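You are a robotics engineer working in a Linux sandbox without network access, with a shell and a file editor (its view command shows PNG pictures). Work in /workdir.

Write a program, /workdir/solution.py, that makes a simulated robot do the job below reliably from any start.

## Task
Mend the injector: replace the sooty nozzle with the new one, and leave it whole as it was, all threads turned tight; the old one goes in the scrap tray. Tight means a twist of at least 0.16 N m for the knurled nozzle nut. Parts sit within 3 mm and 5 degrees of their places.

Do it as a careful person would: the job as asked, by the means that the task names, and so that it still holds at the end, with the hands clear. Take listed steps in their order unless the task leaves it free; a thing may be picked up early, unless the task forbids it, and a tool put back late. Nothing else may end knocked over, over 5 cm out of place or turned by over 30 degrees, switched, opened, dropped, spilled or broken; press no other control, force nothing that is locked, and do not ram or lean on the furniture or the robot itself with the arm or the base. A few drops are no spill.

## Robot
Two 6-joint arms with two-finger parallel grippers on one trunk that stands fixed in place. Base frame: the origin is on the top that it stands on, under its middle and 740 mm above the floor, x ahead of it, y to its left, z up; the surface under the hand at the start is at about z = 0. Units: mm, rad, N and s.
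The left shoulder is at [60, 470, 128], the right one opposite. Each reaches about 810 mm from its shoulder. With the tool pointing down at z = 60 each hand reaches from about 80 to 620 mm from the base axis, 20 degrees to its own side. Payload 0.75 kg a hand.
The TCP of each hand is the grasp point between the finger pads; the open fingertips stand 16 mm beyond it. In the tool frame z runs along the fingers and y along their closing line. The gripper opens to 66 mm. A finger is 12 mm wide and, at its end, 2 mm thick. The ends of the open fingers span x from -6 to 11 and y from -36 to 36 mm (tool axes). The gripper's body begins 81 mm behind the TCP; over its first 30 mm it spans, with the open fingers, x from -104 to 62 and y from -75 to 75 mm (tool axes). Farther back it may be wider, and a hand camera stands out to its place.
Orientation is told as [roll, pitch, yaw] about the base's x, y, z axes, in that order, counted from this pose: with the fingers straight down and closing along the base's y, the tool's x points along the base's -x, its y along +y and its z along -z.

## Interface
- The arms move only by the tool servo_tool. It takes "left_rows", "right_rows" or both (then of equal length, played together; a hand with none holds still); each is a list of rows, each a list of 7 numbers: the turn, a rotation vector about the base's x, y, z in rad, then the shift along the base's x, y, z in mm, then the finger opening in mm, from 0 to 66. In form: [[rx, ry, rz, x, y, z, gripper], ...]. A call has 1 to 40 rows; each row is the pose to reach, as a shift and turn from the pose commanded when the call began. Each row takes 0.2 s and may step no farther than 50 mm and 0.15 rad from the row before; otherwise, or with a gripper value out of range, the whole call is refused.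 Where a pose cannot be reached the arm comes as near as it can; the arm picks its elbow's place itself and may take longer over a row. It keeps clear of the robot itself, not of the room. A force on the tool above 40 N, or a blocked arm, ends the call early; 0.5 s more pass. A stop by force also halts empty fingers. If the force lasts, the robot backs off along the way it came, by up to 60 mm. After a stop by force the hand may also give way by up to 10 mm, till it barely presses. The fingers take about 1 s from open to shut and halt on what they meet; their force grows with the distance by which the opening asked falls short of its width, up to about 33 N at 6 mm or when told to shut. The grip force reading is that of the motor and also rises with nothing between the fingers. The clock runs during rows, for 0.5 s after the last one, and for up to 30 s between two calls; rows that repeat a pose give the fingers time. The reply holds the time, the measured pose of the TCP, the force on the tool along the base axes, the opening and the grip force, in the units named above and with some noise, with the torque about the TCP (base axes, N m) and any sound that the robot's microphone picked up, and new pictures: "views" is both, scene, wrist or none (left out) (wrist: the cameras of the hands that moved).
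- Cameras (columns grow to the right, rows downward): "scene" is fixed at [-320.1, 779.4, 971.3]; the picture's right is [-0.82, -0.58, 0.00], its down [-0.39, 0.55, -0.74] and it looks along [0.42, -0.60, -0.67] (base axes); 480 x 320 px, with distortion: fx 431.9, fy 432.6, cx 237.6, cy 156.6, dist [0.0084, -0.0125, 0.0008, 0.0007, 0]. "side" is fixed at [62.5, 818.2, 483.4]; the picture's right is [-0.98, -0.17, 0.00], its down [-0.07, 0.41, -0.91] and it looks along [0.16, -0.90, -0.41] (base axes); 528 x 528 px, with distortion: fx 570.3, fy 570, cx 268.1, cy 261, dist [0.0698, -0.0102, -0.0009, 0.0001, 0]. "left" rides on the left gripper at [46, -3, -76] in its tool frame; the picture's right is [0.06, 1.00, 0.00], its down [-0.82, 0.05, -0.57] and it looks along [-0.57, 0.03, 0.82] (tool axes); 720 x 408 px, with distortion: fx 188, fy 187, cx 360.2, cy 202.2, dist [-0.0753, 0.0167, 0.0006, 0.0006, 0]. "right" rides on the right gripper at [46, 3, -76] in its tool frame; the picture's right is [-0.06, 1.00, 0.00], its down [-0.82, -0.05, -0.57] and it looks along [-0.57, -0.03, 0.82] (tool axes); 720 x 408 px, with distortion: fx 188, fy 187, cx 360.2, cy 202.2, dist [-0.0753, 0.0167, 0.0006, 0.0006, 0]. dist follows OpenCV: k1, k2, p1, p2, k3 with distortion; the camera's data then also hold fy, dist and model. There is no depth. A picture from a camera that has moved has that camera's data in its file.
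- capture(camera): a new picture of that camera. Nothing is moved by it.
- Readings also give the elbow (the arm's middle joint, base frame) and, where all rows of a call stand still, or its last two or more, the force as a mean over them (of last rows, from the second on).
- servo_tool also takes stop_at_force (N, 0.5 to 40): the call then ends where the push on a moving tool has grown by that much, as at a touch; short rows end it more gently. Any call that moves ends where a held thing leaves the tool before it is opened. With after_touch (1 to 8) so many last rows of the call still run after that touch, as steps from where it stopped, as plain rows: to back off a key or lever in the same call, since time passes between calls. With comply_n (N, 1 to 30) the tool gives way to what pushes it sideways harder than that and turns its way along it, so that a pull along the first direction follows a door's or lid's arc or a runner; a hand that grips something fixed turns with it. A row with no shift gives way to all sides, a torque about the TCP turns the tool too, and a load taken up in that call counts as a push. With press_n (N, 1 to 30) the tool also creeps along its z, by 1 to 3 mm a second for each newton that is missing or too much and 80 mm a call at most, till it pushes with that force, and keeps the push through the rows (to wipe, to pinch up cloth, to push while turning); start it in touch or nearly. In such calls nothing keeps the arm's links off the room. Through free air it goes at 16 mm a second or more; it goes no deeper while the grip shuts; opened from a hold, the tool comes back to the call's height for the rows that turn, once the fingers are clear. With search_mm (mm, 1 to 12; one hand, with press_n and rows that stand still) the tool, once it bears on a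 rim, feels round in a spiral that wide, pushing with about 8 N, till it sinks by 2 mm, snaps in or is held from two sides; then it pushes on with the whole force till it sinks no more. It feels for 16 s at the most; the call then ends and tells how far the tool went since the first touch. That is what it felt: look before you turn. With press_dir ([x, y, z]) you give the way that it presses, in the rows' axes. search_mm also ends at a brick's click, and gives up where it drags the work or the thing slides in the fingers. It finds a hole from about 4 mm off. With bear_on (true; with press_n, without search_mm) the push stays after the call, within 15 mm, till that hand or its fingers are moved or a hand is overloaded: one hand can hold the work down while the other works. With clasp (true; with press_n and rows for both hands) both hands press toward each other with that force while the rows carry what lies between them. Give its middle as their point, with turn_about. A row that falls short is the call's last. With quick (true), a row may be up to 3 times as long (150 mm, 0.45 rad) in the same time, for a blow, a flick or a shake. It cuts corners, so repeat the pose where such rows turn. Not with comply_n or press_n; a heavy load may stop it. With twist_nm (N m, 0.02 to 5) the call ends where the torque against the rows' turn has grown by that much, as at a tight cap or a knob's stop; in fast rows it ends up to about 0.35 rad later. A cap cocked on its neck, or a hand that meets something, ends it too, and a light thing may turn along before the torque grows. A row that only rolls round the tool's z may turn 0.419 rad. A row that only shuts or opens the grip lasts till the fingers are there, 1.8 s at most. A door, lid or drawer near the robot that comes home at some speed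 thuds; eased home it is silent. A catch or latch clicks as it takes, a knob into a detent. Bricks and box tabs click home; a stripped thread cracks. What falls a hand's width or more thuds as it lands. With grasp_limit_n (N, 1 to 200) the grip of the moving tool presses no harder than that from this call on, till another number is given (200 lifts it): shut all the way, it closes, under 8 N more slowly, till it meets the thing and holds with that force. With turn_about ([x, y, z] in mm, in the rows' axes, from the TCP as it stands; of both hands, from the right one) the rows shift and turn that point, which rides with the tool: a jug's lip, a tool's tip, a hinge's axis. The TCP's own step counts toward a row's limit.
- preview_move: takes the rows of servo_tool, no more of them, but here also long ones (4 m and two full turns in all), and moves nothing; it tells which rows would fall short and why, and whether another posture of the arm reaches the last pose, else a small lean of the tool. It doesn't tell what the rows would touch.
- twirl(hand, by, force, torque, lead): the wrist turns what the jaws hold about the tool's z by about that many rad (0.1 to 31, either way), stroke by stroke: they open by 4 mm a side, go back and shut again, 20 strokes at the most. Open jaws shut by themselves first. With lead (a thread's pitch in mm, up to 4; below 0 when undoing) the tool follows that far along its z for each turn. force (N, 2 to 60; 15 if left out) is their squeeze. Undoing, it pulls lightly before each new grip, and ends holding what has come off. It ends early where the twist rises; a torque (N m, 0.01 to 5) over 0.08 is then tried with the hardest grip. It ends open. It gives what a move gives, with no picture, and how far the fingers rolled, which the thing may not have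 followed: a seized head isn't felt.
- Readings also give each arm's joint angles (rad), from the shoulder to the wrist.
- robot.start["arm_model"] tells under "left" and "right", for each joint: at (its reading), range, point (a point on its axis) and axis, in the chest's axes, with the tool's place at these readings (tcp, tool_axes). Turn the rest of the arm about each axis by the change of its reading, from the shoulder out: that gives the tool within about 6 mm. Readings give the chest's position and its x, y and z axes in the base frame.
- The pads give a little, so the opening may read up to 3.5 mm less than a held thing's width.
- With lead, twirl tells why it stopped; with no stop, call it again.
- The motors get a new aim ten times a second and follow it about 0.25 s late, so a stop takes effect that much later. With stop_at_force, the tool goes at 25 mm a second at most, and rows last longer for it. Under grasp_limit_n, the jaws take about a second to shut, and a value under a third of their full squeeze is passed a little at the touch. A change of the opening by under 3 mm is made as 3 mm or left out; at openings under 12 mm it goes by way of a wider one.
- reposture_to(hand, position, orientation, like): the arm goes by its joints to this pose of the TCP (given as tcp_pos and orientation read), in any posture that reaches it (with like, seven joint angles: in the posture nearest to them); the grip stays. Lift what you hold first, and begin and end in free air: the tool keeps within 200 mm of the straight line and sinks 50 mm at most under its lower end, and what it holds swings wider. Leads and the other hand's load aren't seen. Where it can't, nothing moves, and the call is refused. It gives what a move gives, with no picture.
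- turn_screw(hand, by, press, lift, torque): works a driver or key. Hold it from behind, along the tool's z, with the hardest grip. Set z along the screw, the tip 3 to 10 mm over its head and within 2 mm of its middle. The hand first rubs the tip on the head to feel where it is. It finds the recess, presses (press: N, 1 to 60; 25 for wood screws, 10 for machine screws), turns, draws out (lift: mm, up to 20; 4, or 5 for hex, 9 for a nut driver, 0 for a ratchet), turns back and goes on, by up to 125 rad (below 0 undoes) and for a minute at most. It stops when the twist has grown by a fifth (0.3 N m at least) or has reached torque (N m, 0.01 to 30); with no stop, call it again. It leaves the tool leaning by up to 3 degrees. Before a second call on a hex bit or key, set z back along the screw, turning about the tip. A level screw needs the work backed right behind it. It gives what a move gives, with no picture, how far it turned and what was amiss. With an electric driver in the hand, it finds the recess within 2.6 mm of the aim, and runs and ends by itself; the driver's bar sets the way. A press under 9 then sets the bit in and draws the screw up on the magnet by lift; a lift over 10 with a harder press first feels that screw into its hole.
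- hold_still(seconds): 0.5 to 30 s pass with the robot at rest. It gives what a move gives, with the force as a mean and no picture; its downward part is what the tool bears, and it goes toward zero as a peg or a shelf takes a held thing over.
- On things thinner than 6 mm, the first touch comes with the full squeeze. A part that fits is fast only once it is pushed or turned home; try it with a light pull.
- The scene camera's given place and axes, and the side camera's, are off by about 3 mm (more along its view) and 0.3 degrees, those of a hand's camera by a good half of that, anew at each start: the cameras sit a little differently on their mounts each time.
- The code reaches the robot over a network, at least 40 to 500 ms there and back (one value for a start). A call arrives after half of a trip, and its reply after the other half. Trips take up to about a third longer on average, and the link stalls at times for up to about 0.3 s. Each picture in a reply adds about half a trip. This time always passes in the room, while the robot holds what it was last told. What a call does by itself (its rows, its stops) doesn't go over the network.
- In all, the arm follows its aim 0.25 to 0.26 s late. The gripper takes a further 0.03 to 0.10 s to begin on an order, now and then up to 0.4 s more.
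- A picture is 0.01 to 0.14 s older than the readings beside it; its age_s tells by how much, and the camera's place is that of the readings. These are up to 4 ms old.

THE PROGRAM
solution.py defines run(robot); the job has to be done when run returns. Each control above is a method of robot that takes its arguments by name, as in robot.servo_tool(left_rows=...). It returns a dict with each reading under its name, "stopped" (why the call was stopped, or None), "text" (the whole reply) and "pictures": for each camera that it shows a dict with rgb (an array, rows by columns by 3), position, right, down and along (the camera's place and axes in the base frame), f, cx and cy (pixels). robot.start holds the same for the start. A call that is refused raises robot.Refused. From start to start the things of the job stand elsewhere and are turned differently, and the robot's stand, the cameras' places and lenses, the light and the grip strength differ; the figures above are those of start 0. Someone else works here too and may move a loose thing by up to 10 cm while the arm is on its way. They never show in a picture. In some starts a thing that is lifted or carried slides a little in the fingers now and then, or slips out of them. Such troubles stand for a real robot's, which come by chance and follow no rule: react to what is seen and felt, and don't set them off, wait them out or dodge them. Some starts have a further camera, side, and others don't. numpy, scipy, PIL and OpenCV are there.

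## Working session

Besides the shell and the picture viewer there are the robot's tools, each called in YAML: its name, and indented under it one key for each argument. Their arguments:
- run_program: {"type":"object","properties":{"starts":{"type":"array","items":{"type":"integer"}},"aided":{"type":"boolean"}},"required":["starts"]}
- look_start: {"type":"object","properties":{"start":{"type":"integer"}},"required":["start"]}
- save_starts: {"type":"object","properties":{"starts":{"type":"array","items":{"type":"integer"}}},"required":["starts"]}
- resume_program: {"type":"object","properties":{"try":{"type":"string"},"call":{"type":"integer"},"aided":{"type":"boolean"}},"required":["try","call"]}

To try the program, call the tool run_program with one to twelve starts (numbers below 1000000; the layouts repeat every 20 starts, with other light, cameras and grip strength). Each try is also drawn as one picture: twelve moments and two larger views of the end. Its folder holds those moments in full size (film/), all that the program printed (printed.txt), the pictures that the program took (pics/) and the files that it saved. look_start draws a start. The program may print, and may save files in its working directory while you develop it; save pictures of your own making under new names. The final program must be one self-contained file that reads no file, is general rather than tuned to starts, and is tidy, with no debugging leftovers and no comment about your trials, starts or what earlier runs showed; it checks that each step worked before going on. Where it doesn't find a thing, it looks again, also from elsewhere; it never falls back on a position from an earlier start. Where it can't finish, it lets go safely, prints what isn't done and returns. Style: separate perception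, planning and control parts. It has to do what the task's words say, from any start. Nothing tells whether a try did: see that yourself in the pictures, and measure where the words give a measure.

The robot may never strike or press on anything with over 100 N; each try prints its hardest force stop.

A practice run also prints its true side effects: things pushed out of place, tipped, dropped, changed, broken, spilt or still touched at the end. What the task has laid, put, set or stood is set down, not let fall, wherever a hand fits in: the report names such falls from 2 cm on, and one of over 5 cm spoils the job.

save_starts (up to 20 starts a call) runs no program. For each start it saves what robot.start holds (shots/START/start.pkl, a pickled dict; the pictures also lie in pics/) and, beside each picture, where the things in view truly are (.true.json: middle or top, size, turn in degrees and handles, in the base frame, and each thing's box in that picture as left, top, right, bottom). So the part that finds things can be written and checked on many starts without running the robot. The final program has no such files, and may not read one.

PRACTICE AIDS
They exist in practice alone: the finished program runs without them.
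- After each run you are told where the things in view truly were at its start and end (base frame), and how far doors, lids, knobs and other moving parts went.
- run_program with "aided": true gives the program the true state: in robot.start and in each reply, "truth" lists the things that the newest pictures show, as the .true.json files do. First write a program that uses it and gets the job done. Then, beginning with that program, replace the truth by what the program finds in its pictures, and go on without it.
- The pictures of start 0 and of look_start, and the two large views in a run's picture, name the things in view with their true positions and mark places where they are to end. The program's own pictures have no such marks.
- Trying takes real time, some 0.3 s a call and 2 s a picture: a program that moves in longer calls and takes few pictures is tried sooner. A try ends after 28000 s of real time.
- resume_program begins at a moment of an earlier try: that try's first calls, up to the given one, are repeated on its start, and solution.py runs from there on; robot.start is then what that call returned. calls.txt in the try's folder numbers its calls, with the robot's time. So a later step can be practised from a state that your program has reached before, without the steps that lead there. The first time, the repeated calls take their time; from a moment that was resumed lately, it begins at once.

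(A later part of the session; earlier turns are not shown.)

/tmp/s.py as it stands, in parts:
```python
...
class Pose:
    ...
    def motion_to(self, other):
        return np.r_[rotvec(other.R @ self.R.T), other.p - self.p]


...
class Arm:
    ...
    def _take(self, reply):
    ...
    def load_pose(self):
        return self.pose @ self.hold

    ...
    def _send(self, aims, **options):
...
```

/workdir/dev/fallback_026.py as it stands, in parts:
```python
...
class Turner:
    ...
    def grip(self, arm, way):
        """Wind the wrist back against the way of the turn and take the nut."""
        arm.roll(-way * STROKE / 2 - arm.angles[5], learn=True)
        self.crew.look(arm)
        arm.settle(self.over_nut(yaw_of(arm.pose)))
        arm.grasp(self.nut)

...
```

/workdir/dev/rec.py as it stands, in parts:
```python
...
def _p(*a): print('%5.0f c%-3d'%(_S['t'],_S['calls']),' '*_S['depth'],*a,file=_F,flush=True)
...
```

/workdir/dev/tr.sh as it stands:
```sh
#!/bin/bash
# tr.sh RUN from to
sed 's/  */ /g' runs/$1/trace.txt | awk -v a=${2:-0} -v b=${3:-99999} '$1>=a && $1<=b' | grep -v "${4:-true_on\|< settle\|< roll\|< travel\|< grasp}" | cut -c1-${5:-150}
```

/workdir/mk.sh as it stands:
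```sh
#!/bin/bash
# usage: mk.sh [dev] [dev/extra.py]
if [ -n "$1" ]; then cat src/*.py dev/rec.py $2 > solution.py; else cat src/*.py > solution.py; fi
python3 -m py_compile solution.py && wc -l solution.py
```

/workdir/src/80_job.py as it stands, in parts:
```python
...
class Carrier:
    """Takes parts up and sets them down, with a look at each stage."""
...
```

run_program:
  starts: [230,235,236,250,255,240,241,242,244,245,246,247]
  aided: true

```text
start 230: the program ran to its end; ended at 594 s after 407 calls; force stops 0; side effects: none; picture: runs/031_start230/film.png
truly, at the start (base frame, mm): new nozzle middle [214.0, -132.0, 27.0], turned 156.0 degrees; copper sealing sleeve middle [275.0, -50.0, 127.0], turned -90.0 degrees; knurled nozzle nut middle [275.0, -50.0, 97.0], turned -90.0 degrees; sooty nozzle middle [275.0, -50.0, 121.0], turned -90.0 degrees; scrap top [145.0, 88.0, 4.0], turned -123.0 degrees; scrap tray middle [145.0, 88.0, 13.0], turned -123.0 degrees; leaflet middle [609.0, -35.0, 133.0], turned -79.0 degrees
truly, at the end (base frame, mm): new nozzle middle [275.0, -50.0, 121.0], turned 94.0 degrees; copper sealing sleeve middle [275.0, -51.0, 127.0], turned -96.0 degrees; knurled nozzle nut middle [275.0, -50.0, 97.0], turned -14.0 degrees; sooty nozzle middle [144.0, 87.0, 31.0], turned -19.0 degrees; scrap top [145.0, 88.0, 4.0], turned -123.0 degrees; pump vane middle [290.0, 493.0, 16.0], turned -90.0 degrees; drive gear middle [370.0, 514.0, 29.0], turned -90.0 degrees; pump vane middle [290.0, 531.0, 16.0], turned -90.0 degrees; brass thumb nut middle [220.0, 520.0, 8.0], turned -90.0 degrees; vane rack middle [290.0, 550.0, 6.0], turned -90.0 degrees; pump rotor middle [370.0, 586.0, 26.0], turned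 -90.0 degrees; shaft rack middle [370.0, 550.0, 13.0], turned -90.0 degrees
The injector is mended, and the sooty nozzle is in the scrap tray.
time 594 calls 407 pics 74 cpu 48

start 235: the program ran to its end; ended at 620 s after 443 calls; force stops 0; side effects: none; picture: runs/031_start235/film.png
truly, at the start (base frame, mm): new nozzle middle [353.0, 42.0, 27.0], turned 177.0 degrees; copper sealing sleeve middle [275.0, 0.0, 127.0], turned -90.0 degrees; knurled nozzle nut middle [275.0, 0.0, 97.0], turned -90.0 degrees; sooty nozzle middle [275.0, 0.0, 121.0], turned -90.0 degrees; scrap top [244.0, 166.0, 4.0], turned -121.0 degrees; scrap tray middle [244.0, 166.0, 13.0], turned -121.0 degrees; leaflet middle [540.0, -93.0, 133.0], turned -74.0 degrees
truly, at the end (base frame, mm): nozzle spacer middle [275.0, 0.0, 90.0], turned -89.0 degrees; new nozzle middle [275.0, 0.0, 121.0], turned -110.0 degrees; copper sealing sleeve middle [274.0, 0.0, 127.0], turned -78.0 degrees; knurled nozzle nut middle [275.0, 0.0, 97.0], turned 35.0 degrees; sooty nozzle middle [247.0, 167.0, 31.0], turned -74.0 degrees; scrap top [244.0, 165.0, 4.0], turned -121.0 degrees; vane rack middle [290.0, 600.0, 6.0], turned -90.0 degrees; shaft rack middle [370.0, 600.0, 13.0], turned -90.0 degrees; scrap tray middle [244.0, 165.0, 13.0], turned -121.0 degrees
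The injector is mended, and the sooty nozzle is in the scrap tray.
time 620 calls 443 pics 78 cpu 52

start 236: the program ran to its end; ended at 626 s after 433 calls; force stops 0; side effects: none; picture: runs/031_start236/film.png
truly, at the start (base frame, mm): new nozzle middle [359.0, -47.0, 27.0], turned -107.0 degrees; copper sealing sleeve middle [275.0, -50.0, 127.0], turned -90.0 degrees; knurled nozzle nut middle [275.0, -50.0, 97.0], turned -90.0 degrees; sooty nozzle middle [275.0, -50.0, 121.0], turned -90.0 degrees; scrap top [172.0, 56.0, 4.0], turned -59.0 degrees; scrap tray middle [172.0, 56.0, 13.0], turned -59.0 degrees; leaflet middle [530.0, 52.0, 133.0], turned -95.0 degrees
truly, at the end (base frame, mm): new nozzle middle [275.0, -51.0, 121.0], turned 132.0 degrees; copper sealing sleeve middle [274.0, -51.0, 127.0], turned -85.0 degrees; knurled nozzle nut middle [275.0, -50.0, 97.0], turned 12.0 degrees; sooty nozzle middle [173.0, 57.0, 31.0], turned -112.0 degrees; scrap top [172.0, 56.0, 4.0], turned -59.0 degrees; pump vane middle [290.0, 493.0, 16.0], turned -90.0 degrees; drive gear middle [370.0, 514.0, 29.0], turned -90.0 degrees; pump vane middle [290.0, 531.0, 16.0], turned -90.0 degrees; brass thumb nut middle [220.0, 520.0, 8.0], turned -90.0 degrees; vane rack middle [290.0, 550.0, 6.0], turned -90.0 degrees; pump rotor middle [370.0, 586.0, 26.0], turned -90.0 degrees; shaft rack middle [370.0, 550.0, 13.0], turned -90.0 degrees
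The injector is mended, and the sooty nozzle is in the scrap tray.
time 626 calls 433 pics 74 cpu 53

start 250: the program ran to its end; ended at 558 s after 406 calls; force stops 0; side effects: none; picture: runs/031_start250/film.png
truly, at the start (base frame, mm): new nozzle middle [214.0, -132.0, 27.0], turned 156.0 degrees; copper sealing sleeve middle [275.0, -50.0, 127.0], turned -90.0 degrees; knurled nozzle nut middle [275.0, -50.0, 97.0], turned -90.0 degrees; sooty nozzle middle [275.0, -50.0, 121.0], turned -90.0 degrees; scrap top [145.0, 88.0, 4.0], turned -123.0 degrees; scrap tray middle [145.0, 88.0, 13.0], turned -123.0 degrees; leaflet middle [609.0, -35.0, 133.0], turned -79.0 degrees
truly, at the end (base frame, mm): new nozzle middle [275.0, -50.0, 121.0], turned -180.0 degrees; copper sealing sleeve middle [275.0, -50.0, 127.0], turned -92.0 degrees; knurled nozzle nut middle [275.0, -50.0, 97.0], turned -33.0 degrees; sooty nozzle middle [142.0, 86.0, 31.0], turned -11.0 degrees; scrap top [145.0, 88.0, 4.0], turned -123.0 degrees; pump vane middle [290.0, 493.0, 16.0], turned -90.0 degrees; drive gear middle [370.0, 514.0, 29.0], turned -90.0 degrees; pump vane middle [290.0, 531.0, 16.0], turned -90.0 degrees; brass thumb nut middle [220.0, 520.0, 8.0], turned -90.0 degrees; vane rack middle [290.0, 550.0, 6.0], turned -90.0 degrees; pump rotor middle [370.0, 586.0, 26.0], turned -90.0 degrees; shaft rack middle [370.0, 550.0, 13.0], turned -90.0 degrees
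The injector is mended, and the sooty nozzle is in the scrap tray.
time 558 calls 406 pics 74 cpu 48

start 255: the program ran to its end; ended at 585 s after 414 calls; force stops 0; side effects: none; picture: runs/031_start255/film.png
truly, at the start (base frame, mm): new nozzle middle [353.0, 42.0, 27.0], turned 177.0 degrees; copper sealing sleeve middle [275.0, 0.0, 127.0], turned -90.0 degrees; knurled nozzle nut middle [275.0, 0.0, 97.0], turned -90.0 degrees; sooty nozzle middle [275.0, 0.0, 121.0], turned -90.0 degrees; scrap top [244.0, 166.0, 4.0], turned -121.0 degrees; scrap tray middle [244.0, 166.0, 13.0], turned -121.0 degrees; leaflet middle [540.0, -93.0, 133.0], turned -74.0 degrees
truly, at the end (base frame, mm): nozzle spacer middle [275.0, 0.0, 90.0], turned -90.0 degrees; new nozzle middle [274.0, 0.0, 121.0], turned -103.0 degrees; copper sealing sleeve middle [275.0, 0.0, 127.0], turned -89.0 degrees; knurled nozzle nut middle [275.0, 0.0, 97.0], turned 0.0 degrees; sooty nozzle middle [245.0, 168.0, 31.0], turned -74.0 degrees; scrap top [244.0, 165.0, 4.0], turned -121.0 degrees; pump vane middle [290.0, 543.0, 16.0], turned -90.0 degrees; drive gear middle [370.0, 564.0, 29.0], turned -90.0 degrees; brass thumb nut middle [220.0, 570.0, 8.0], turned -90.0 degrees; pump vane middle [290.0, 581.0, 16.0], turned -90.0 degrees; vane rack middle [290.0, 600.0, 6.0], turned -90.0 degrees; shaft rack middle [370.0, 600.0, 13.0], turned -90.0 degrees; scrap tray middle [244.0, 165.0, 13.0], turned -121.0 degrees; pump rotor middle [370.0, 636.0, 26.0], turned -90.0 degrees
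The injector is mended, and the sooty nozzle is in the scrap tray.
time 585 calls 414 pics 78 cpu 50

start 240: the program ran to its end; ended at 641 s after 408 calls; force stops 0; side effects: none; picture: runs/031_start240/film.png
truly, at the start (base frame, mm): new nozzle middle [330.0, -35.0, 27.0], turned -24.0 degrees; copper sealing sleeve middle [275.0, 50.0, 127.0], turned -90.0 degrees; knurled nozzle nut middle [275.0, 50.0, 97.0], turned -90.0 degrees; sooty nozzle middle [275.0, 50.0, 121.0], turned -90.0 degrees; scrap top [203.0, 234.0, 4.0], turned -89.0 degrees; scrap tray middle [203.0, 234.0, 13.0], turned -89.0 degrees; leaflet middle [566.0, -75.0, 133.0], turned -100.0 degrees
truly, at the end (base frame, mm): new nozzle middle [275.0, 50.0, 121.0], turned 147.0 degrees; copper sealing sleeve middle [275.0, 50.0, 127.0], turned -92.0 degrees; knurled nozzle nut middle [275.0, 50.0, 97.0], turned 11.0 degrees; sooty nozzle middle [204.0, 232.0, 31.0], turned -47.0 degrees; scrap top [203.0, 233.0, 4.0], turned -89.0 degrees; scrap tray middle [203.0, 233.0, 13.0], turned -89.0 degrees; drive gear middle [370.0, 614.0, 29.0], turned -90.0 degrees
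The injector is mended, and the sooty nozzle is in the scrap tray.
time 641 calls 408 pics 74 cpu 51

start 241: the program ran to its end; ended at 540 s after 375 calls; force stops 0; side effects: none; picture: runs/031_start241/film.png
truly, at the start (base frame, mm): new nozzle middle [194.0, 6.0, 27.0], turned -108.0 degrees; copper sealing sleeve middle [275.0, 50.0, 127.0], turned -90.0 degrees; knurled nozzle nut middle [275.0, 50.0, 97.0], turned -90.0 degrees; sooty nozzle middle [275.0, 50.0, 121.0], turned -90.0 degrees; scrap top [250.0, 230.0, 4.0], turned -76.0 degrees; scrap tray middle [250.0, 230.0, 13.0], turned -76.0 degrees; pump vane middle [290.0, 593.0, 16.0], turned -90.0 degrees; drive gear middle [370.0, 614.0, 29.0], turned -90.0 degrees
truly, at the end (base frame, mm): new nozzle middle [275.0, 50.0, 121.0], turned -10.0 degrees; copper sealing sleeve middle [274.0, 51.0, 127.0], turned -89.0 degrees; knurled nozzle nut middle [275.0, 50.0, 97.0], turned -1.0 degrees; sooty nozzle middle [251.0, 229.0, 31.0], turned -22.0 degrees; scrap top [250.0, 230.0, 4.0], turned -76.0 degrees; scrap tray middle [250.0, 230.0, 13.0], turned -76.0 degrees; pump vane middle [290.0, 593.0, 16.0], turned -90.0 degrees; drive gear middle [370.0, 614.0, 29.0], turned -90.0 degrees; brass thumb nut middle [220.0, 620.0, 8.0], turned -90.0 degrees; vane rack middle [290.0, 650.0, 6.0], turned -90.0 degrees; shaft rack middle [370.0, 650.0, 13.0], turned -90.0 degrees
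The injector is mended, and the sooty nozzle is in the scrap tray.
time 540 calls 375 pics 74 cpu 49

start 242: the program ran to its end; ended at 709 s after 413 calls; force stops 0; side effects: none; picture: runs/031_start242/film.png
truly, at the start (base frame, mm): new nozzle middle [318.0, -87.0, 27.0], turned 16.0 degrees; copper sealing sleeve middle [175.0, -50.0, 127.0], turned -90.0 degrees; knurled nozzle nut middle [175.0, -50.0, 97.0], turned -90.0 degrees; sooty nozzle middle [175.0, -50.0, 121.0], turned -90.0 degrees; scrap top [202.0, 125.0, 4.0], turned -51.0 degrees; scrap tray middle [202.0, 125.0, 13.0], turned -51.0 degrees; leaflet middle [484.0, -45.0, 133.0], turned -94.0 degrees
truly, at the end (base frame, mm): new nozzle middle [175.0, -50.0, 121.0], turned -59.0 degrees; copper sealing sleeve middle [174.0, -51.0, 127.0], turned -61.0 degrees; knurled nozzle nut middle [175.0, -50.0, 97.0], turned -2.0 degrees; sooty nozzle middle [202.0, 125.0, 31.0], turned -135.0 degrees; scrap top [203.0, 125.0, 4.0], turned -51.0 degrees; drive gear middle [270.0, 514.0, 29.0], turned -90.0 degrees; shaft rack middle [270.0, 550.0, 13.0], turned -90.0 degrees; pump rotor middle [270.0, 586.0, 26.0], turned -90.0 degrees; vane rack middle [190.0, 550.0, 6.0], turned -90.0 degrees; scrap tray middle [203.0, 125.0, 13.0], turned -51.0 degrees
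The injector is mended, and the sooty nozzle is in the scrap tray.
time 709 calls 413 pics 78 cpu 52

start 244: the program ran to its end; ended at 586 s after 431 calls; force stops 0; side effects: none; picture: runs/031_start244/film.png
truly, at the start (base frame, mm): new nozzle middle [138.0, -193.0, 27.0], turned -163.0 degrees; copper sealing sleeve middle [225.0, -50.0, 127.0], turned -90.0 degrees; knurled nozzle nut middle [225.0, -50.0, 97.0], turned -90.0 degrees; sooty nozzle middle [225.0, -50.0, 121.0], turned -90.0 degrees; scrap top [137.0, 132.0, 4.0], turned -125.0 degrees; leaflet middle [433.0, -92.0, 133.0], turned -80.0 degrees; scrap tray middle [137.0, 132.0, 13.0], turned -125.0 degrees
truly, at the end (base frame, mm): nozzle spacer middle [225.0, -50.0, 90.0], turned -90.0 degrees; new nozzle middle [225.0, -50.0, 121.0], turned -162.0 degrees; copper sealing sleeve middle [224.0, -50.0, 127.0], turned 146.0 degrees; knurled nozzle nut middle [225.0, -50.0, 97.0], turned -11.0 degrees; sooty nozzle middle [140.0, 133.0, 31.0], turned -68.0 degrees; scrap top [137.0, 132.0, 4.0], turned -125.0 degrees; drive gear middle [320.0, 514.0, 29.0], turned -90.0 degrees; brass thumb nut middle [170.0, 520.0, 8.0], turned -90.0 degrees; vane rack middle [240.0, 550.0, 6.0], turned -90.0 degrees; shaft rack middle [320.0, 550.0, 13.0], turned -90.0 degrees; pump rotor middle [320.0, 586.0, 26.0], turned -90.0 degrees; scrap tray middle [137.0, 132.0, 13.0], turned -125.0 degrees; leaflet middle [433.0, -92.0, 133.0], turned -80.0 degrees
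The injector is mended, and the sooty nozzle is in the scrap tray.
time 586 calls 431 pics 78 cpu 52

start 245: the program ran to its end; ended at 641 s after 471 calls; force stops 0; side effects: none; picture: runs/031_start245/film.png
truly, at the start (base frame, mm): new nozzle middle [127.0, -104.0, 27.0], turned 177.0 degrees; copper sealing sleeve middle [225.0, -100.0, 127.0], turned -90.0 degrees; knurled nozzle nut middle [225.0, -100.0, 97.0], turned -90.0 degrees; sooty nozzle middle [225.0, -100.0, 121.0], turned -90.0 degrees; scrap top [157.0, 115.0, 4.0], turned -74.0 degrees; drive gear middle [320.0, 464.0, 29.0], turned -90.0 degrees; pump rotor middle [320.0, 536.0, 26.0], turned -90.0 degrees; shaft rack middle [320.0, 500.0, 13.0], turned -90.0 degrees; pump vane middle [240.0, 481.0, 16.0], turned -90.0 degrees; pump vane middle [240.0, 443.0, 16.0], turned -90.0 degrees; vane rack middle [240.0, 500.0, 6.0], turned -90.0 degrees; leaflet middle [528.0, 700.0, 133.0], turned -90.0 degrees; leaflet middle [515.0, -82.0, 133.0], turned -79.0 degrees; brass thumb nut middle [170.0, 470.0, 8.0], turned -90.0 degrees; feed pump block middle [250.0, 700.0, 41.0], turned -90.0 degrees
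truly, at the end (base frame, mm): nozzle spacer middle [225.0, -100.0, 90.0], turned -90.0 degrees; new nozzle middle [225.0, -100.0, 121.0], turned -140.0 degrees; copper sealing sleeve middle [225.0, -100.0, 127.0], turned -83.0 degrees; knurled nozzle nut middle [225.0, -100.0, 97.0], turned 4.0 degrees; sooty nozzle middle [160.0, 122.0, 31.0], turned -97.0 degrees; scrap top [157.0, 115.0, 4.0], turned -74.0 degrees; drive gear middle [320.0, 464.0, 29.0], turned -90.0 degrees; pump vane middle [240.0, 443.0, 16.0], turned -90.0 degrees; pump vane middle [240.0, 481.0, 16.0], turned -90.0 degrees; pump rotor middle [320.0, 536.0, 26.0], turned -90.0 degrees; brass thumb nut middle [170.0, 470.0, 8.0], turned -90.0 degrees; vane rack middle [240.0, 500.0, 6.0], turned -90.0 degrees; shaft rack middle [320.0, 500.0, 13.0], turned -90.0 degrees; feed pump block middle [250.0, 700.0, 41.0], turned -90.0 degrees; scrap tray middle [157.0, 115.0, 13.0], turned -74.0 degrees
While trying to put the sooty nozzle in the scrap tray: the sooty nozzle is not in the fingers.
While trying to put the nut on: the nut is not in the fingers.
The injector is mended, and the sooty nozzle is in the scrap tray.
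time 641 calls 471 pics 91 cpu 72

start 246: the program ran to its end; ended at 720 s after 466 calls; force stops 0; side effects: none; picture: runs/031_start246/film.png
truly, at the start (base frame, mm): new nozzle middle [342.0, -105.0, 27.0], turned -79.0 degrees; copper sealing sleeve middle [225.0, 0.0, 127.0], turned -90.0 degrees; knurled nozzle nut middle [225.0, 0.0, 97.0], turned -90.0 degrees; sooty nozzle middle [225.0, 0.0, 121.0], turned -90.0 degrees; scrap top [111.0, 202.0, 4.0], turned -110.0 degrees; scrap tray middle [111.0, 202.0, 13.0], turned -110.0 degrees; leaflet middle [552.0, -85.0, 133.0], turned -75.0 degrees
truly, at the end (base frame, mm): nozzle spacer middle [225.0, 0.0, 90.0], turned -88.0 degrees; new nozzle middle [225.0, 0.0, 121.0], turned -52.0 degrees; copper sealing sleeve middle [225.0, 0.0, 127.0], turned -78.0 degrees; knurled nozzle nut middle [225.0, 0.0, 97.0], turned 4.0 degrees; sooty nozzle middle [111.0, 198.0, 31.0], turned -62.0 degrees; scrap top [111.0, 201.0, 4.0], turned -110.0 degrees; drive gear middle [320.0, 564.0, 29.0], turned -90.0 degrees; shaft rack middle [320.0, 600.0, 13.0], turned -90.0 degrees; scrap tray middle [111.0, 201.0, 13.0], turned -110.0 degrees
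The injector is mended, and the sooty nozzle is in the scrap tray.
time 720 calls 466 pics 84 cpu 56

start 247: the program ran to its end; ended at 577 s after 434 calls; force stops 0; side effects: none; picture: runs/031_start247/film.png
truly, at the start (base frame, mm): new nozzle middle [171.0, -62.0, 27.0], turned 21.0 degrees; copper sealing sleeve middle [275.0, -100.0, 127.0], turned -90.0 degrees; knurled nozzle nut middle [275.0, -100.0, 97.0], turned -90.0 degrees; sooty nozzle middle [275.0, -100.0, 121.0], turned -90.0 degrees; scrap top [276.0, 109.0, 4.0], turned -103.0 degrees; drive gear middle [370.0, 464.0, 29.0], turned -90.0 degrees; pump rotor middle [370.0, 536.0, 26.0], turned -90.0 degrees; pump vane middle [290.0, 481.0, 16.0], turned -90.0 degrees; pump vane middle [290.0, 443.0, 16.0], turned -90.0 degrees; shaft rack middle [370.0, 500.0, 13.0], turned -90.0 degrees; vane rack middle [290.0, 500.0, 6.0], turned -90.0 degrees; brass thumb nut middle [220.0, 470.0, 8.0], turned -90.0 degrees; leaflet middle [562.0, -72.0, 133.0], turned -92.0 degrees; feed pump block middle [300.0, 700.0, 41.0], turned -90.0 degrees; leaflet middle [578.0, 700.0, 133.0], turned -90.0 degrees; scrap tray middle [276.0, 109.0, 13.0], turned -103.0 degrees
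truly, at the end (base frame, mm): new nozzle middle [275.0, -100.0, 121.0], turned -2.0 degrees; copper sealing sleeve middle [274.0, -100.0, 127.0], turned -87.0 degrees; knurled nozzle nut middle [275.0, -100.0, 97.0], turned 6.0 degrees; sooty nozzle middle [275.0, 110.0, 31.0], turned -109.0 degrees; scrap top [276.0, 109.0, 4.0], turned -103.0 degrees; pump vane middle [290.0, 443.0, 16.0], turned -90.0 degrees; drive gear middle [370.0, 464.0, 29.0], turned -90.0 degrees; pump vane middle [290.0, 481.0, 16.0], turned -90.0 degrees; brass thumb nut middle [220.0, 470.0, 8.0], turned -90.0 degrees; vane rack middle [290.0, 500.0, 6.0], turned -90.0 degrees; pump rotor middle [370.0, 536.0, 26.0], turned -90.0 degrees; shaft rack middle [370.0, 500.0, 13.0], turned -90.0 degrees; scrap tray middle [276.0, 109.0, 13.0], turned -103.0 degrees; feed pump block middle [300.0, 700.0, 41.0], turned -90.0 degrees
The injector is mended, and the sooty nozzle is in the scrap tray.
time 577 calls 434 pics 74 cpu 53
```

```bash
cd /workdir; cat dev/drop.py; grep -h -B12 -A3 "held thing left" runs/031_start245/trace.txt | sed 's/  */ /g' | grep -v "true_on\|< settle\|< roll" | cut -c1-170; dev/tr.sh 031_start245 0 9999 "true_on\|< settle\|< roll\|slide\|< travel\|spot\|true_hold\|grasp\|twist" 170 | sed -n 25,80p
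```

```text
_rng=np.random.default_rng()
_left={}
def _swing(s,target,speed,_f=Arm.swing):
    if not _left: _left.update({n:int(_rng.integers(1,3)) if n in('nut','sleeve') else 1 for n in _NAMES if n!='spacer'})
    if s.load is not None:
        _left[s.load.name]-=1
        if _left[s.load.name]==0:
            send=s._send; part=s.load
            def cut(aims,**k):
                del s._send
                i=int(_rng.integers(2,max(3,len(aims)-2))); aims=aims[:min(i+3,40)]
                rows=[[*map(float,s.aim.motion_to(a)),0. if j<i else min(66.,s.grip.width+14.)] for j,a in enumerate(aims)]
                s._take(s.robot.servo_tool(**{s.hand+'_rows':rows+rows[-1:]})); s.aim=aims[-1]
                _p('DROP',part.name,s.load_pose.p); print('DROP',part.name,s.load_pose.p)
                return s._send([s.aim]*4)
            s._send=cut
    return _f(s,target,speed)
Arm.swing=_swing
 235 c153 < slide 2 calls -2.39 p [235.3 -98.8 135.9] q6 -0.10 miss [0.2 0.2 2.4] [-0. 0.1 -0.5] F [-0.2, 0.1, 4.3] gap 32.8
 244 c162 < grasp 1 calls None p [235.8 -98.2 137.5] q6 -0.10 F [-3.4, -5.6, 0.8] gap 8.1
 244 c162 > lift right
 249 c167 < slide 5 calls -0.74 p [235. -98.8 180.2] q6 -0.10 miss [ 0.9 0.8 -0.7] [ 0.2 -0.2 0.2] F [0.3, 0.4, -7.3] gap 9.6
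 249 c168 #318 true_hold sooty nozzle sup 0.91 n 58 d [ -0.6 -0.6 -16.7] [ 1.1 -0.3 0. ] foot [ 233.9 -100.4 119.9] err [-1.5 -2.9 25.9] tilt 0.9/1
 249 c168 > place right [163.9 117.6 4. ]
 249 c168 > bring right [163.9 117.6 4. ] 44.00
 250 c169 STOP stopped in row 1 (right hand): the held thing left the tool; the commanded pose is now the measured one
 250 c169 !! travel Mishap('the sooty nozzle is not in the fingers')
 252 c170 > recover sooty nozzle
 252 c170 > hover sooty nozzle [235.3 -98.9 94. ]
--
 340 c245 #366 spot nut sup 0.73 n 133 d [-0.2 0. -0.1] [ 0.1 -0.1 -0. ] foot [355.4 -65.4 -0.6] err [-1.8 4.4 -0.6] tilt 0.2/0
 340 c245 #367 spot nut sup 0.49 n 107 d [ 1.3 -0.4 -1. ] [-0. 0. -0.] foot [356.9 -65.8 46.5] err [-0.4 4. -1.5] tilt 179.9/0
 342 c247 #369 spot nut sup 0.76 n 133 d [0.1 0. 0.4] [ 0.3 0.1 -0. ] foot [355.6 -65.4 -0.2] err [-1.7 4.3 -0.2] tilt 0.3/0
 342 c247 #370 spot nut sup 0.39 n 115 d [ 0.1 -0. -2.2] [-0.2 -0.4 -0. ] foot [355.5 -65.5 45.2] err [-1.6 4.3 -2.8] tilt 179.5/0
 345 c249 < slide 2 calls -1.79 p [355.1 -65.3 31. ] q6 1.86 miss [ 0.5 -0.3 1.8] [ 0.1 -0.1 -0. ] F [2.4, 3.2, 3.9] gap 53.1
 350 c256 #372 spot nut sup 0.73 n 131 d [ 0.1 -0.1 -0.2] [0.2 0.1 0. ] foot [355.7 -65.6 -0.4] err [-1.6 4.1 -0.4] tilt 0.3/0
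 350 c256 #373 spot nut sup 0.40 n 117 d [ 1.3 -0.6 1.4] [-0.2 0. 0. ] foot [356.9 -66.2 49.2] err [-0.4 3.6 1.2] tilt 179.8/0
 352 c257 < grasp 1 calls None p [357.9 -63.8 34.6] q6 1.86 F [1.5, 2.6, -0.1] gap 27.8
 352 c257 > lift right
 355 c258 STOP stopped in row 8 (right hand): the held thing left the tool; the commanded pose is now the measured one
 355 c258 !! lift Mishap('the nut is not in the fingers')
 357 c259 > recover nut
 357 c259 > find nut 
 84 c52 > undo
 166 c103 > carry nut cost 5 right open 53 lean -0 goal [356. -66.5 0. ] [0. 0. 1.]
 166 c103 > pick right nut 
 188 c119 > lift right
 197 c129 > place right [356. -66.5 0. ]
 197 c129 > bring right [356. -66.5 0. ] 34.00
 217 c141 > release right
 222 c145 > carry sooty nozzle cost 14 right open 33 lean 10 goal [163.9 117.6 4. ] [0. 0. 1.]
 222 c145 > pick right sooty nozzle 
 244 c162 > lift right
 249 c168 > place right [163.9 117.6 4. ]
 249 c168 > bring right [163.9 117.6 4. ] 44.00
 250 c169 STOP stopped in row 1 (right hand): the held thing left the tool; the commanded pose is now the measured one
 250 c169 !! travel Mishap('the sooty nozzle is not in the fingers')
 252 c170 > recover sooty nozzle
 252 c170 > hover sooty nozzle [235.3 -98.9 94. ]
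 253 c172 > check_injector
 253 c172 > hover sooty nozzle [235.7 -98.9 93.9]
 256 c176 > carry sooty nozzle cost 14 right open 33 lean 10 goal [163.9 117.6 4. ] [0. 0. 1.]
 256 c176 > pick right sooty nozzle 
 268 c188 > lift right
 274 c195 > place right [163.9 117.6 4. ]
 274 c195 > bring right [163.9 117.6 4. ] 44.00
 279 c197 #335 fit_tray hull sup 0.87 n 53 d [-1.6 0.2 -1.5] [0. 0.1 0.3] 
 279 c197 < follow_tray 1 calls 1.00 (array([152.1, 116.7, 0. ]), [157.0, 115.0, 13.0])
 286 c205 > release right
 292 c209 > check_injector
 292 c209 > hover spacer [235.3 -98.9 84. ]
 295 c211 > carry new nozzle cost 2 right open 33 lean -0 goal [235.3 -98.9 94. ] [0. 0. 1.]
 295 c211 > pick right new nozzle 
 306 c220 > lift right
 308 c222 > place right [235.3 -98.9 94. ]
 308 c222 > bring right [235.3 -98.9 94. ] 32.00
 326 c237 > release right
 331 c241 > carry nut cost 5 right open 53 lean -0 goal [235.3 -98.9 79. ] [0. 0. 1.]
 331 c241 > pick right nut 
 352 c257 > lift right
 355 c258 STOP stopped in row 8 (right hand): the held thing left the tool; the commanded pose is now the measured one
 355 c258 !! lift Mishap('the nut is not in the fingers')
 357 c259 > recover nut
 357 c259 > find nut 
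 357 c259 > overview right 
 372 c270 > hover nut [358.4 -64.7 0. ]
 394 c272 #744 identify nut sup 0.71 n 133 d [-0. 0. -0.2] [-0. 0.1 -0. ] foot [357.4 -64. -0.6] err [-1.8 3.9 -0.6] tilt 0.1/0
 394 c272 #745 identify nut sup 0.39 n 109 d [-0.6 0.2 -0.9] [-0.2 0.2 -0. ] foot [356.8 -63.8 46.7] err [-2.5 4. -1.3] tilt 179.8/0
 394 c272 < find 13 calls None (array([357.4, -64. , -0.6]), array([0., 0., 1.]), [349.0, -69.0, 24.0])
 394 c272 > check_injector
 394 c272 > hover new nozzle [235.9 -99.4 93.9]
 400 c276 > carry nut cost 5 right open 53 lean -0 goal [235.3 -98.9 79. ] [0. 0. 1.]
 400 c276 > pick right nut 
 417 c287 > lift right
 419 c289 > place right [235.3 -98.9 79. ]
 419 c289 > bring right [235.3 -98.9 79. ] 78.00
 456 c319 > release right
 461 c323 > tighten
 468 c328 > run_down right
```

```bash
cd /workdir; cat > dev/drop2.py <<'E'

_rng=np.random.default_rng()
_D=dict(n=0,plan=None,rows=None)
def _bring(s,arm,goal,rise,_f=Carrier.bring):
    if _D['plan'] is None: _D['plan']=set(_rng.choice(np.arange(1,7),2,replace=False,p=[.12,.2,.17,.2,.19,.12]))
    _D['n']+=1
    if _D['n'] in _D['plan']:
        send=arm._send; part=arm.load; left=[int(_rng.integers(2,20))]
        def cut(aims,**k):
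            if left[0]>=len(aims)-2:
                left[0]=max(2,left[0]-len(aims)); return send(aims,**k)
            del arm._send
            i=left[0]; aims=aims[:min(i+3,38)]
            rows=[[*map(float,arm.aim.motion_to(a)),0. if j<i else min(66.,arm.grip.width+14.)] for j,a in enumerate(aims)]
            arm._take(arm.robot.servo_tool(**{arm.hand+'_rows':rows+rows[-1:]})); arm.aim=aims[-1]
            _p('DROP',part.name,arm.load_pose.p); print('DROP',part.name,arm.load_pose.p)
            return arm._send([arm.aim]*4)
        arm._send=cut
    try: return _f(s,arm,goal,rise)
    finally: arm.__dict__.pop('_send',None)
Carrier.bring=_bring
E
./mk.sh dev dev/drop2.py; cp -r src dev/bak/src_031
```

```text
2348 solution.py
```

run_program:
  starts: [300,301,302,303,304,305,306,307,308,309]
  aided: true

```text
start 300: the program ran to its end; ended at 730 s after 503 calls; force stops 0; side effects: none; picture: runs/032_start300/film.png
truly, at the start (base frame, mm): new nozzle middle [330.0, -35.0, 27.0], turned -24.0 degrees; copper sealing sleeve middle [275.0, 50.0, 127.0], turned -90.0 degrees; knurled nozzle nut middle [275.0, 50.0, 97.0], turned -90.0 degrees; sooty nozzle middle [275.0, 50.0, 121.0], turned -90.0 degrees; scrap top [203.0, 234.0, 4.0], turned -89.0 degrees; scrap tray middle [203.0, 234.0, 13.0], turned -89.0 degrees
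truly, at the end (base frame, mm): nozzle spacer middle [275.0, 50.0, 90.0], turned -89.0 degrees; new nozzle middle [275.0, 50.0, 121.0], turned -75.0 degrees; copper sealing sleeve middle [274.0, 50.0, 127.0], turned -156.0 degrees; knurled nozzle nut middle [275.0, 50.0, 97.0], turned 5.0 degrees; sooty nozzle middle [203.0, 231.0, 31.0], turned -53.0 degrees; scrap top [203.0, 234.0, 4.0], turned -89.0 degrees; scrap tray middle [203.0, 234.0, 13.0], turned -89.0 degrees; drive gear middle [370.0, 614.0, 29.0], turned -90.0 degrees; brass thumb nut middle [220.0, 620.0, 8.0], turned -90.0 degrees; vane rack middle [290.0, 650.0, 6.0], turned -90.0 degrees; shaft rack middle [370.0, 650.0, 13.0], turned -90.0 degrees; pump rotor middle [370.0, 686.0, 26.0], turned -90.0 degrees
DROP sleeve [381.2  49.9 160.6]
While trying to take the sleeve off: the sleeve is not in the fingers.
DROP new nozzle [297.3   1.8 114.2]
While trying to put the new nozzle on: the new nozzle is not in the fingers.
While trying to put the new nozzle on: the new nozzle is not in its place.
The injector is mended, and the sooty nozzle is in the scrap tray.
time 730 calls 503 pics 110 cpu 104

start 301: the program ran to its end; ended at 721 s after 481 calls; force stops 0; side effects: none; picture: runs/032_start301/film.png
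truly, at the start (base frame, mm): new nozzle middle [194.0, 6.0, 27.0], turned -108.0 degrees; copper sealing sleeve middle [275.0, 50.0, 127.0], turned -90.0 degrees; knurled nozzle nut middle [275.0, 50.0, 97.0], turned -90.0 degrees; sooty nozzle middle [275.0, 50.0, 121.0], turned -90.0 degrees; scrap top [250.0, 230.0, 4.0], turned -76.0 degrees; scrap tray middle [250.0, 230.0, 13.0], turned -76.0 degrees; leaflet middle [552.0, -55.0, 133.0], turned -81.0 degrees
truly, at the end (base frame, mm): nozzle spacer middle [275.0, 50.0, 90.0], turned -90.0 degrees; new nozzle middle [275.0, 50.0, 121.0], turned 173.0 degrees; copper sealing sleeve middle [274.0, 51.0, 127.0], turned -178.0 degrees; knurled nozzle nut middle [275.0, 50.0, 97.0], turned 137.0 degrees; sooty nozzle middle [253.0, 228.0, 31.0], turned -76.0 degrees; scrap top [250.0, 229.0, 4.0], turned -76.0 degrees; scrap tray middle [250.0, 229.0, 13.0], turned -76.0 degrees; pump vane middle [290.0, 593.0, 16.0], turned -90.0 degrees; drive gear middle [370.0, 614.0, 29.0], turned -90.0 degrees; brass thumb nut middle [220.0, 620.0, 8.0], turned -90.0 degrees; pump vane middle [290.0, 631.0, 16.0], turned -90.0 degrees; vane rack middle [290.0, 650.0, 6.0], turned -90.0 degrees; shaft rack middle [370.0, 650.0, 13.0], turned -90.0 degrees; pump rotor middle [370.0, 686.0, 26.0], turned -90.0 degrees
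DROP sleeve [333.9  98.3 179. ]
While trying to take the sleeve off: the sleeve is not in the fingers.
DROP sooty nozzle [268.9 177.5 106.3]
While trying to put the sooty nozzle in the scrap tray: the sooty nozzle is not in the fingers.
The injector is mended, and the sooty nozzle is in the scrap tray.
time 721 calls 481 pics 90 cpu 73

start 302: the program ran to its end; ended at 856 s after 539 calls; force stops 0; side effects: none; picture: runs/032_start302/film.png
truly, at the start (base frame, mm): new nozzle middle [318.0, -87.0, 27.0], turned 16.0 degrees; copper sealing sleeve middle [175.0, -50.0, 127.0], turned -90.0 degrees; knurled nozzle nut middle [175.0, -50.0, 97.0], turned -90.0 degrees; sooty nozzle middle [175.0, -50.0, 121.0], turned -90.0 degrees; scrap top [202.0, 125.0, 4.0], turned -51.0 degrees; leaflet middle [484.0, -45.0, 133.0], turned -94.0 degrees; scrap tray middle [202.0, 125.0, 13.0], turned -51.0 degrees
truly, at the end (base frame, mm): nozzle spacer middle [175.0, -50.0, 90.0], turned -90.0 degrees; new nozzle middle [175.0, -51.0, 121.0], turned -33.0 degrees; copper sealing sleeve middle [175.0, -51.0, 127.0], turned -68.0 degrees; knurled nozzle nut middle [175.0, -50.0, 97.0], turned -44.0 degrees; sooty nozzle middle [203.0, 124.0, 31.0], turned -124.0 degrees; scrap top [202.0, 125.0, 4.0], turned -51.0 degrees; drive gear middle [270.0, 514.0, 29.0], turned -90.0 degrees; pump vane middle [190.0, 493.0, 16.0], turned -90.0 degrees; shaft rack middle [270.0, 550.0, 13.0], turned -90.0 degrees; pump rotor middle [270.0, 586.0, 26.0], turned -90.0 degrees; vane rack middle [190.0, 550.0, 6.0], turned -90.0 degrees; scrap tray middle [202.0, 125.0, 13.0], turned -51.0 degrees
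DROP sleeve [226.9   0.2 170.4]
While trying to take the sleeve off: the sleeve is not in the fingers.
DROP new nozzle [312.8 -71.7  93.1]
While trying to put the new nozzle on: the new nozzle is not in the fingers.
The injector is mended, and the sooty nozzle is in the scrap tray.
time 856 calls 539 pics 110 cpu 102

start 303: the program ran to its end; ended at 849 s after 503 calls; force stops 0; side effects: none; picture: runs/032_start303/film.png
truly, at the start (base frame, mm): new nozzle middle [132.0, -80.0, 27.0], turned 127.0 degrees; copper sealing sleeve middle [225.0, -50.0, 127.0], turned -90.0 degrees; knurled nozzle nut middle [225.0, -50.0, 97.0], turned -90.0 degrees; sooty nozzle middle [225.0, -50.0, 121.0], turned -90.0 degrees; scrap top [164.0, 110.0, 4.0], turned -110.0 degrees; leaflet middle [467.0, -71.0, 133.0], turned -70.0 degrees; scrap tray middle [164.0, 110.0, 13.0], turned -110.0 degrees
truly, at the end (base frame, mm): nozzle spacer middle [225.0, -50.0, 90.0], turned -88.0 degrees; new nozzle middle [224.0, -50.0, 121.0], turned 152.0 degrees; copper sealing sleeve middle [224.0, -50.0, 127.0], turned -176.0 degrees; knurled nozzle nut middle [225.0, -50.0, 97.0], turned -56.0 degrees; sooty nozzle middle [163.0, 110.0, 31.0], turned -40.0 degrees; scrap top [164.0, 110.0, 4.0], turned -110.0 degrees; drive gear middle [320.0, 514.0, 29.0], turned -90.0 degrees; pump vane middle [240.0, 493.0, 16.0], turned -90.0 degrees; pump vane middle [240.0, 531.0, 16.0], turned -90.0 degrees; brass thumb nut middle [170.0, 520.0, 8.0], turned -90.0 degrees; vane rack middle [240.0, 550.0, 6.0], turned -90.0 degrees; pump rotor middle [320.0, 586.0, 26.0], turned -90.0 degrees; shaft rack middle [320.0, 550.0, 13.0], turned -90.0 degrees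; scrap tray middle [164.0, 110.0, 13.0], turned -110.0 degrees
DROP sleeve [ 248.5 -148.   187. ]
While trying to take the sleeve off: the sleeve is not in the fingers.
DROP nut [ 243.7 -174.8  113.5]
While trying to take the nut off: the nut is not in the fingers.
The injector is mended, and the sooty nozzle is in the scrap tray.
time 849 calls 503 pics 98 cpu 89

start 304: the program ran to its end; ended at 729 s after 476 calls; force stops 0; side effects: none; picture: runs/032_start304/film.png
truly, at the start (base frame, mm): new nozzle middle [138.0, -192.0, 27.0], turned -163.0 degrees; copper sealing sleeve middle [225.0, -50.0, 127.0], turned -90.0 degrees; knurled nozzle nut middle [225.0, -50.0, 97.0], turned -90.0 degrees; sooty nozzle middle [225.0, -50.0, 121.0], turned -90.0 degrees; scrap top [137.0, 132.0, 4.0], turned -125.0 degrees; leaflet middle [433.0, -92.0, 133.0], turned -80.0 degrees; scrap tray middle [137.0, 132.0, 13.0], turned -125.0 degrees
truly, at the end (base frame, mm): nozzle spacer middle [225.0, -50.0, 90.0], turned -90.0 degrees; new nozzle middle [225.0, -50.0, 121.0], turned 122.0 degrees; copper sealing sleeve middle [224.0, -51.0, 127.0], turned -92.0 degrees; knurled nozzle nut middle [225.0, -50.0, 97.0], turned -1.0 degrees; sooty nozzle middle [133.0, 131.0, 31.0], turned -66.0 degrees; scrap top [137.0, 132.0, 4.0], turned -125.0 degrees; shaft rack middle [320.0, 550.0, 13.0], turned -90.0 degrees; scrap tray middle [137.0, 132.0, 13.0], turned -125.0 degrees; leaflet middle [433.0, -92.0, 133.0], turned -80.0 degrees
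DROP sooty nozzle [140.2 136.   48.6]
While trying to put the sooty nozzle in the scrap tray: the sooty nozzle is not in the fingers.
DROP new nozzle [ 172.8 -132.2  145.6]
While trying to put the new nozzle on: the new nozzle is not in the fingers.
The injector is mended, and the sooty nozzle is in the scrap tray.
time 729 calls 476 pics 92 cpu 78

start 305: the program ran to its end; ended at 593 s after 410 calls; force stops 0; side effects: none; picture: runs/032_start305/film.png
truly, at the start (base frame, mm): new nozzle middle [127.0, -104.0, 27.0], turned 177.0 degrees; copper sealing sleeve middle [225.0, -100.0, 127.0], turned -90.0 degrees; knurled nozzle nut middle [225.0, -100.0, 97.0], turned -90.0 degrees; sooty nozzle middle [225.0, -100.0, 121.0], turned -90.0 degrees; scrap top [157.0, 115.0, 4.0], turned -74.0 degrees; drive gear middle [320.0, 464.0, 29.0], turned -90.0 degrees; pump rotor middle [320.0, 536.0, 26.0], turned -90.0 degrees; shaft rack middle [320.0, 500.0, 13.0], turned -90.0 degrees; pump vane middle [240.0, 481.0, 16.0], turned -90.0 degrees; pump vane middle [240.0, 443.0, 16.0], turned -90.0 degrees; vane rack middle [240.0, 500.0, 6.0], turned -90.0 degrees; leaflet middle [528.0, 700.0, 133.0], turned -90.0 degrees; leaflet middle [515.0, -82.0, 133.0], turned -79.0 degrees; brass thumb nut middle [170.0, 470.0, 8.0], turned -90.0 degrees; feed pump block middle [250.0, 700.0, 41.0], turned -90.0 degrees
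truly, at the end (base frame, mm): new nozzle middle [225.0, -100.0, 121.0], turned -150.0 degrees; copper sealing sleeve middle [224.0, -100.0, 127.0], turned 42.0 degrees; knurled nozzle nut middle [225.0, -100.0, 97.0], turned 17.0 degrees; sooty nozzle middle [183.0, 89.0, 31.0], turned -97.0 degrees; scrap top [157.0, 115.0, 4.0], turned -74.0 degrees; drive gear middle [320.0, 464.0, 29.0], turned -90.0 degrees; pump vane middle [240.0, 443.0, 16.0], turned -90.0 degrees; pump vane middle [240.0, 481.0, 16.0], turned -90.0 degrees; pump rotor middle [320.0, 536.0, 26.0], turned -90.0 degrees; brass thumb nut middle [170.0, 470.0, 8.0], turned -90.0 degrees; vane rack middle [240.0, 500.0, 6.0], turned -90.0 degrees; shaft rack middle [320.0, 500.0, 13.0], turned -90.0 degrees; feed pump block middle [250.0, 700.0, 41.0], turned -90.0 degrees; scrap tray middle [157.0, 115.0, 13.0], turned -74.0 degrees
DROP sooty nozzle [165.  113.6  42.4]
While trying to put the sooty nozzle in the scrap tray: the sooty nozzle is not in the fingers.
DROP sleeve [ 296.4 -131.6  179. ]
While trying to put the sleeve on: the sleeve is not in the fingers.
The injector is mended, and the sooty nozzle is in the scrap tray.
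time 592 calls 410 pics 88 cpu 71

start 306: the program ran to its end; ended at 959 s after 626 calls; force stops 0; side effects: none; picture: runs/032_start306/film.png
truly, at the start (base frame, mm): new nozzle middle [342.0, -105.0, 27.0], turned -79.0 degrees; copper sealing sleeve middle [225.0, 0.0, 127.0], turned -90.0 degrees; knurled nozzle nut middle [225.0, 0.0, 97.0], turned -90.0 degrees; sooty nozzle middle [225.0, 0.0, 121.0], turned -90.0 degrees; scrap top [111.0, 202.0, 4.0], turned -110.0 degrees; scrap tray middle [111.0, 202.0, 13.0], turned -110.0 degrees; leaflet middle [552.0, -85.0, 133.0], turned -75.0 degrees
truly, at the end (base frame, mm): nozzle spacer middle [225.0, 0.0, 90.0], turned -89.0 degrees; new nozzle middle [225.0, 0.0, 121.0], turned -54.0 degrees; copper sealing sleeve middle [226.0, 0.0, 127.0], turned -152.0 degrees; knurled nozzle nut middle [225.0, 0.0, 97.0], turned 49.0 degrees; sooty nozzle middle [111.0, 202.0, 31.0], turned -51.0 degrees; scrap top [111.0, 201.0, 4.0], turned -110.0 degrees; drive gear middle [320.0, 564.0, 29.0], turned -90.0 degrees; pump vane middle [240.0, 543.0, 16.0], turned -90.0 degrees; brass thumb nut middle [170.0, 570.0, 8.0], turned -90.0 degrees; vane rack middle [240.0, 600.0, 6.0], turned -90.0 degrees; shaft rack middle [320.0, 600.0, 13.0], turned -90.0 degrees; scrap tray middle [111.0, 201.0, 13.0], turned -110.0 degrees
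DROP nut [192.4  12.2 177.8]
While trying to put the nut on: the nut is not in the fingers.
DROP nut [ 195.4 -190.7  156.1]
While trying to put the nut on: the nut is not in the fingers.
While trying to put the nut on: the nut is not in its place.
The injector is mended, and the sooty nozzle is in the scrap tray.
time 959 calls 626 pics 126 cpu 128

start 307: the program ran to its end; ended at 604 s after 280 calls; force stops 0; side effects: ij nozzle on the floor; picture: runs/032_start307/film.png
truly, at the start (base frame, mm): new nozzle middle [171.0, -62.0, 27.0], turned 21.0 degrees; copper sealing sleeve middle [275.0, -100.0, 127.0], turned -90.0 degrees; knurled nozzle nut middle [275.0, -100.0, 97.0], turned -90.0 degrees; sooty nozzle middle [275.0, -100.0, 121.0], turned -90.0 degrees; scrap top [276.0, 109.0, 4.0], turned -103.0 degrees; scrap tray middle [276.0, 109.0, 13.0], turned -103.0 degrees; leaflet middle [562.0, -72.0, 133.0], turned -92.0 degrees
truly, at the end (base frame, mm): nozzle spacer middle [275.0, -100.0, 90.0], turned -91.0 degrees; copper sealing sleeve middle [397.0, -69.0, 6.0], turned 3.0 degrees; knurled nozzle nut middle [217.0, -222.0, 15.0], turned -91.0 degrees; sooty nozzle middle [275.0, 109.0, 31.0], turned -110.0 degrees; scrap top [276.0, 109.0, 4.0], turned -103.0 degrees; drive gear middle [370.0, 464.0, 29.0], turned -90.0 degrees; brass thumb nut middle [220.0, 470.0, 8.0], turned -90.0 degrees; vane rack middle [290.0, 500.0, 6.0], turned -90.0 degrees; pump rotor middle [370.0, 536.0, 26.0], turned -90.0 degrees; shaft rack middle [370.0, 500.0, 13.0], turned -90.0 degrees; scrap tray middle [276.0, 109.0, 13.0], turned -103.0 degrees; feed pump block middle [300.0, 700.0, 41.0], turned -90.0 degrees
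DROP nut [ 242.7 -216.   130.5]
While trying to take the nut off: the nut is not in the fingers.
DROP new nozzle [248.9 -82.9 136.5]
While trying to put the new nozzle on: the new nozzle is not in the fingers.
Stopped, as the new nozzle was not found. Not done: find the new nozzle; look the injector over; put the new nozzle on; put the nut on; turn the nut tight; put the sleeve on.
time 604 calls 280 pics 87 cpu 139

start 308: the program ran to its end; ended at 669 s after 497 calls; force stops 0; side effects: none; picture: runs/032_start308/film.png
truly, at the start (base frame, mm): new nozzle middle [105.0, -75.0, 27.0], turned -167.0 degrees; copper sealing sleeve middle [175.0, 50.0, 127.0], turned -90.0 degrees; knurled nozzle nut middle [175.0, 50.0, 97.0], turned -90.0 degrees; sooty nozzle middle [175.0, 50.0, 121.0], turned -90.0 degrees; scrap top [41.0, 152.0, 4.0], turned -104.0 degrees; leaflet middle [434.0, 13.0, 133.0], turned -103.0 degrees; scrap tray middle [41.0, 152.0, 13.0], turned -104.0 degrees; drive gear middle [270.0, 614.0, 29.0], turned -90.0 degrees
truly, at the end (base frame, mm): nozzle spacer middle [175.0, 50.0, 90.0], turned -90.0 degrees; new nozzle middle [175.0, 50.0, 121.0], turned 167.0 degrees; copper sealing sleeve middle [175.0, 49.0, 127.0], turned -91.0 degrees; knurled nozzle nut middle [175.0, 50.0, 97.0], turned -3.0 degrees; sooty nozzle middle [40.0, 147.0, 14.0], turned -115.0 degrees; scrap top [41.0, 152.0, 4.0], turned -104.0 degrees
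DROP sooty nozzle [206.9 202.5 190.4]
While trying to put the sooty nozzle in the scrap tray: the sooty nozzle is not in the fingers.
While trying to put the new nozzle on: something is in the way of the fingers at the new nozzle.
The injector is mended, and the sooty nozzle is in the scrap tray.
time 669 calls 497 pics 89 cpu 70

start 309: the program ran to its end; ended at 1148 s after 623 calls; force stops 0; side effects: none; picture: runs/032_start309/film.png
truly, at the start (base frame, mm): new nozzle middle [366.0, 3.0, 27.0], turned 44.0 degrees; copper sealing sleeve middle [275.0, 0.0, 127.0], turned -90.0 degrees; knurled nozzle nut middle [275.0, 0.0, 97.0], turned -90.0 degrees; sooty nozzle middle [275.0, 0.0, 121.0], turned -90.0 degrees; scrap top [298.0, 221.0, 4.0], turned -62.0 degrees; leaflet middle [506.0, -38.0, 133.0], turned -91.0 degrees; scrap tray middle [298.0, 221.0, 13.0], turned -62.0 degrees
truly, at the end (base frame, mm): new nozzle middle [275.0, 0.0, 121.0], turned -57.0 degrees; copper sealing sleeve middle [274.0, 0.0, 127.0], turned -109.0 degrees; knurled nozzle nut middle [275.0, 0.0, 97.0], turned -87.0 degrees; sooty nozzle middle [299.0, 218.0, 31.0], turned -19.0 degrees; scrap top [299.0, 220.0, 4.0], turned -62.0 degrees; pump vane middle [290.0, 543.0, 16.0], turned -90.0 degrees; drive gear middle [370.0, 564.0, 29.0], turned -90.0 degrees; brass thumb nut middle [220.0, 570.0, 8.0], turned -90.0 degrees; pump vane middle [290.0, 581.0, 16.0], turned -90.0 degrees; scrap tray middle [299.0, 220.0, 13.0], turned -62.0 degrees; vane rack middle [290.0, 600.0, 6.0], turned -90.0 degrees; shaft rack middle [370.0, 600.0, 13.0], turned -90.0 degrees; pump rotor middle [370.0, 636.0, 26.0], turned -90.0 degrees
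DROP nut [261.9  -2.9 179.4]
While trying to put the nut on: the nut is not in the fingers.
DROP nut [117.3 -83.5 181.9]
While trying to put the nut on: the nut is not in the fingers.
While trying to put the sleeve on: the sleeve is not in its place.
The injector is mended, and the sooty nozzle is in the scrap tray.
time 1148 calls 623 pics 132 cpu 156
```

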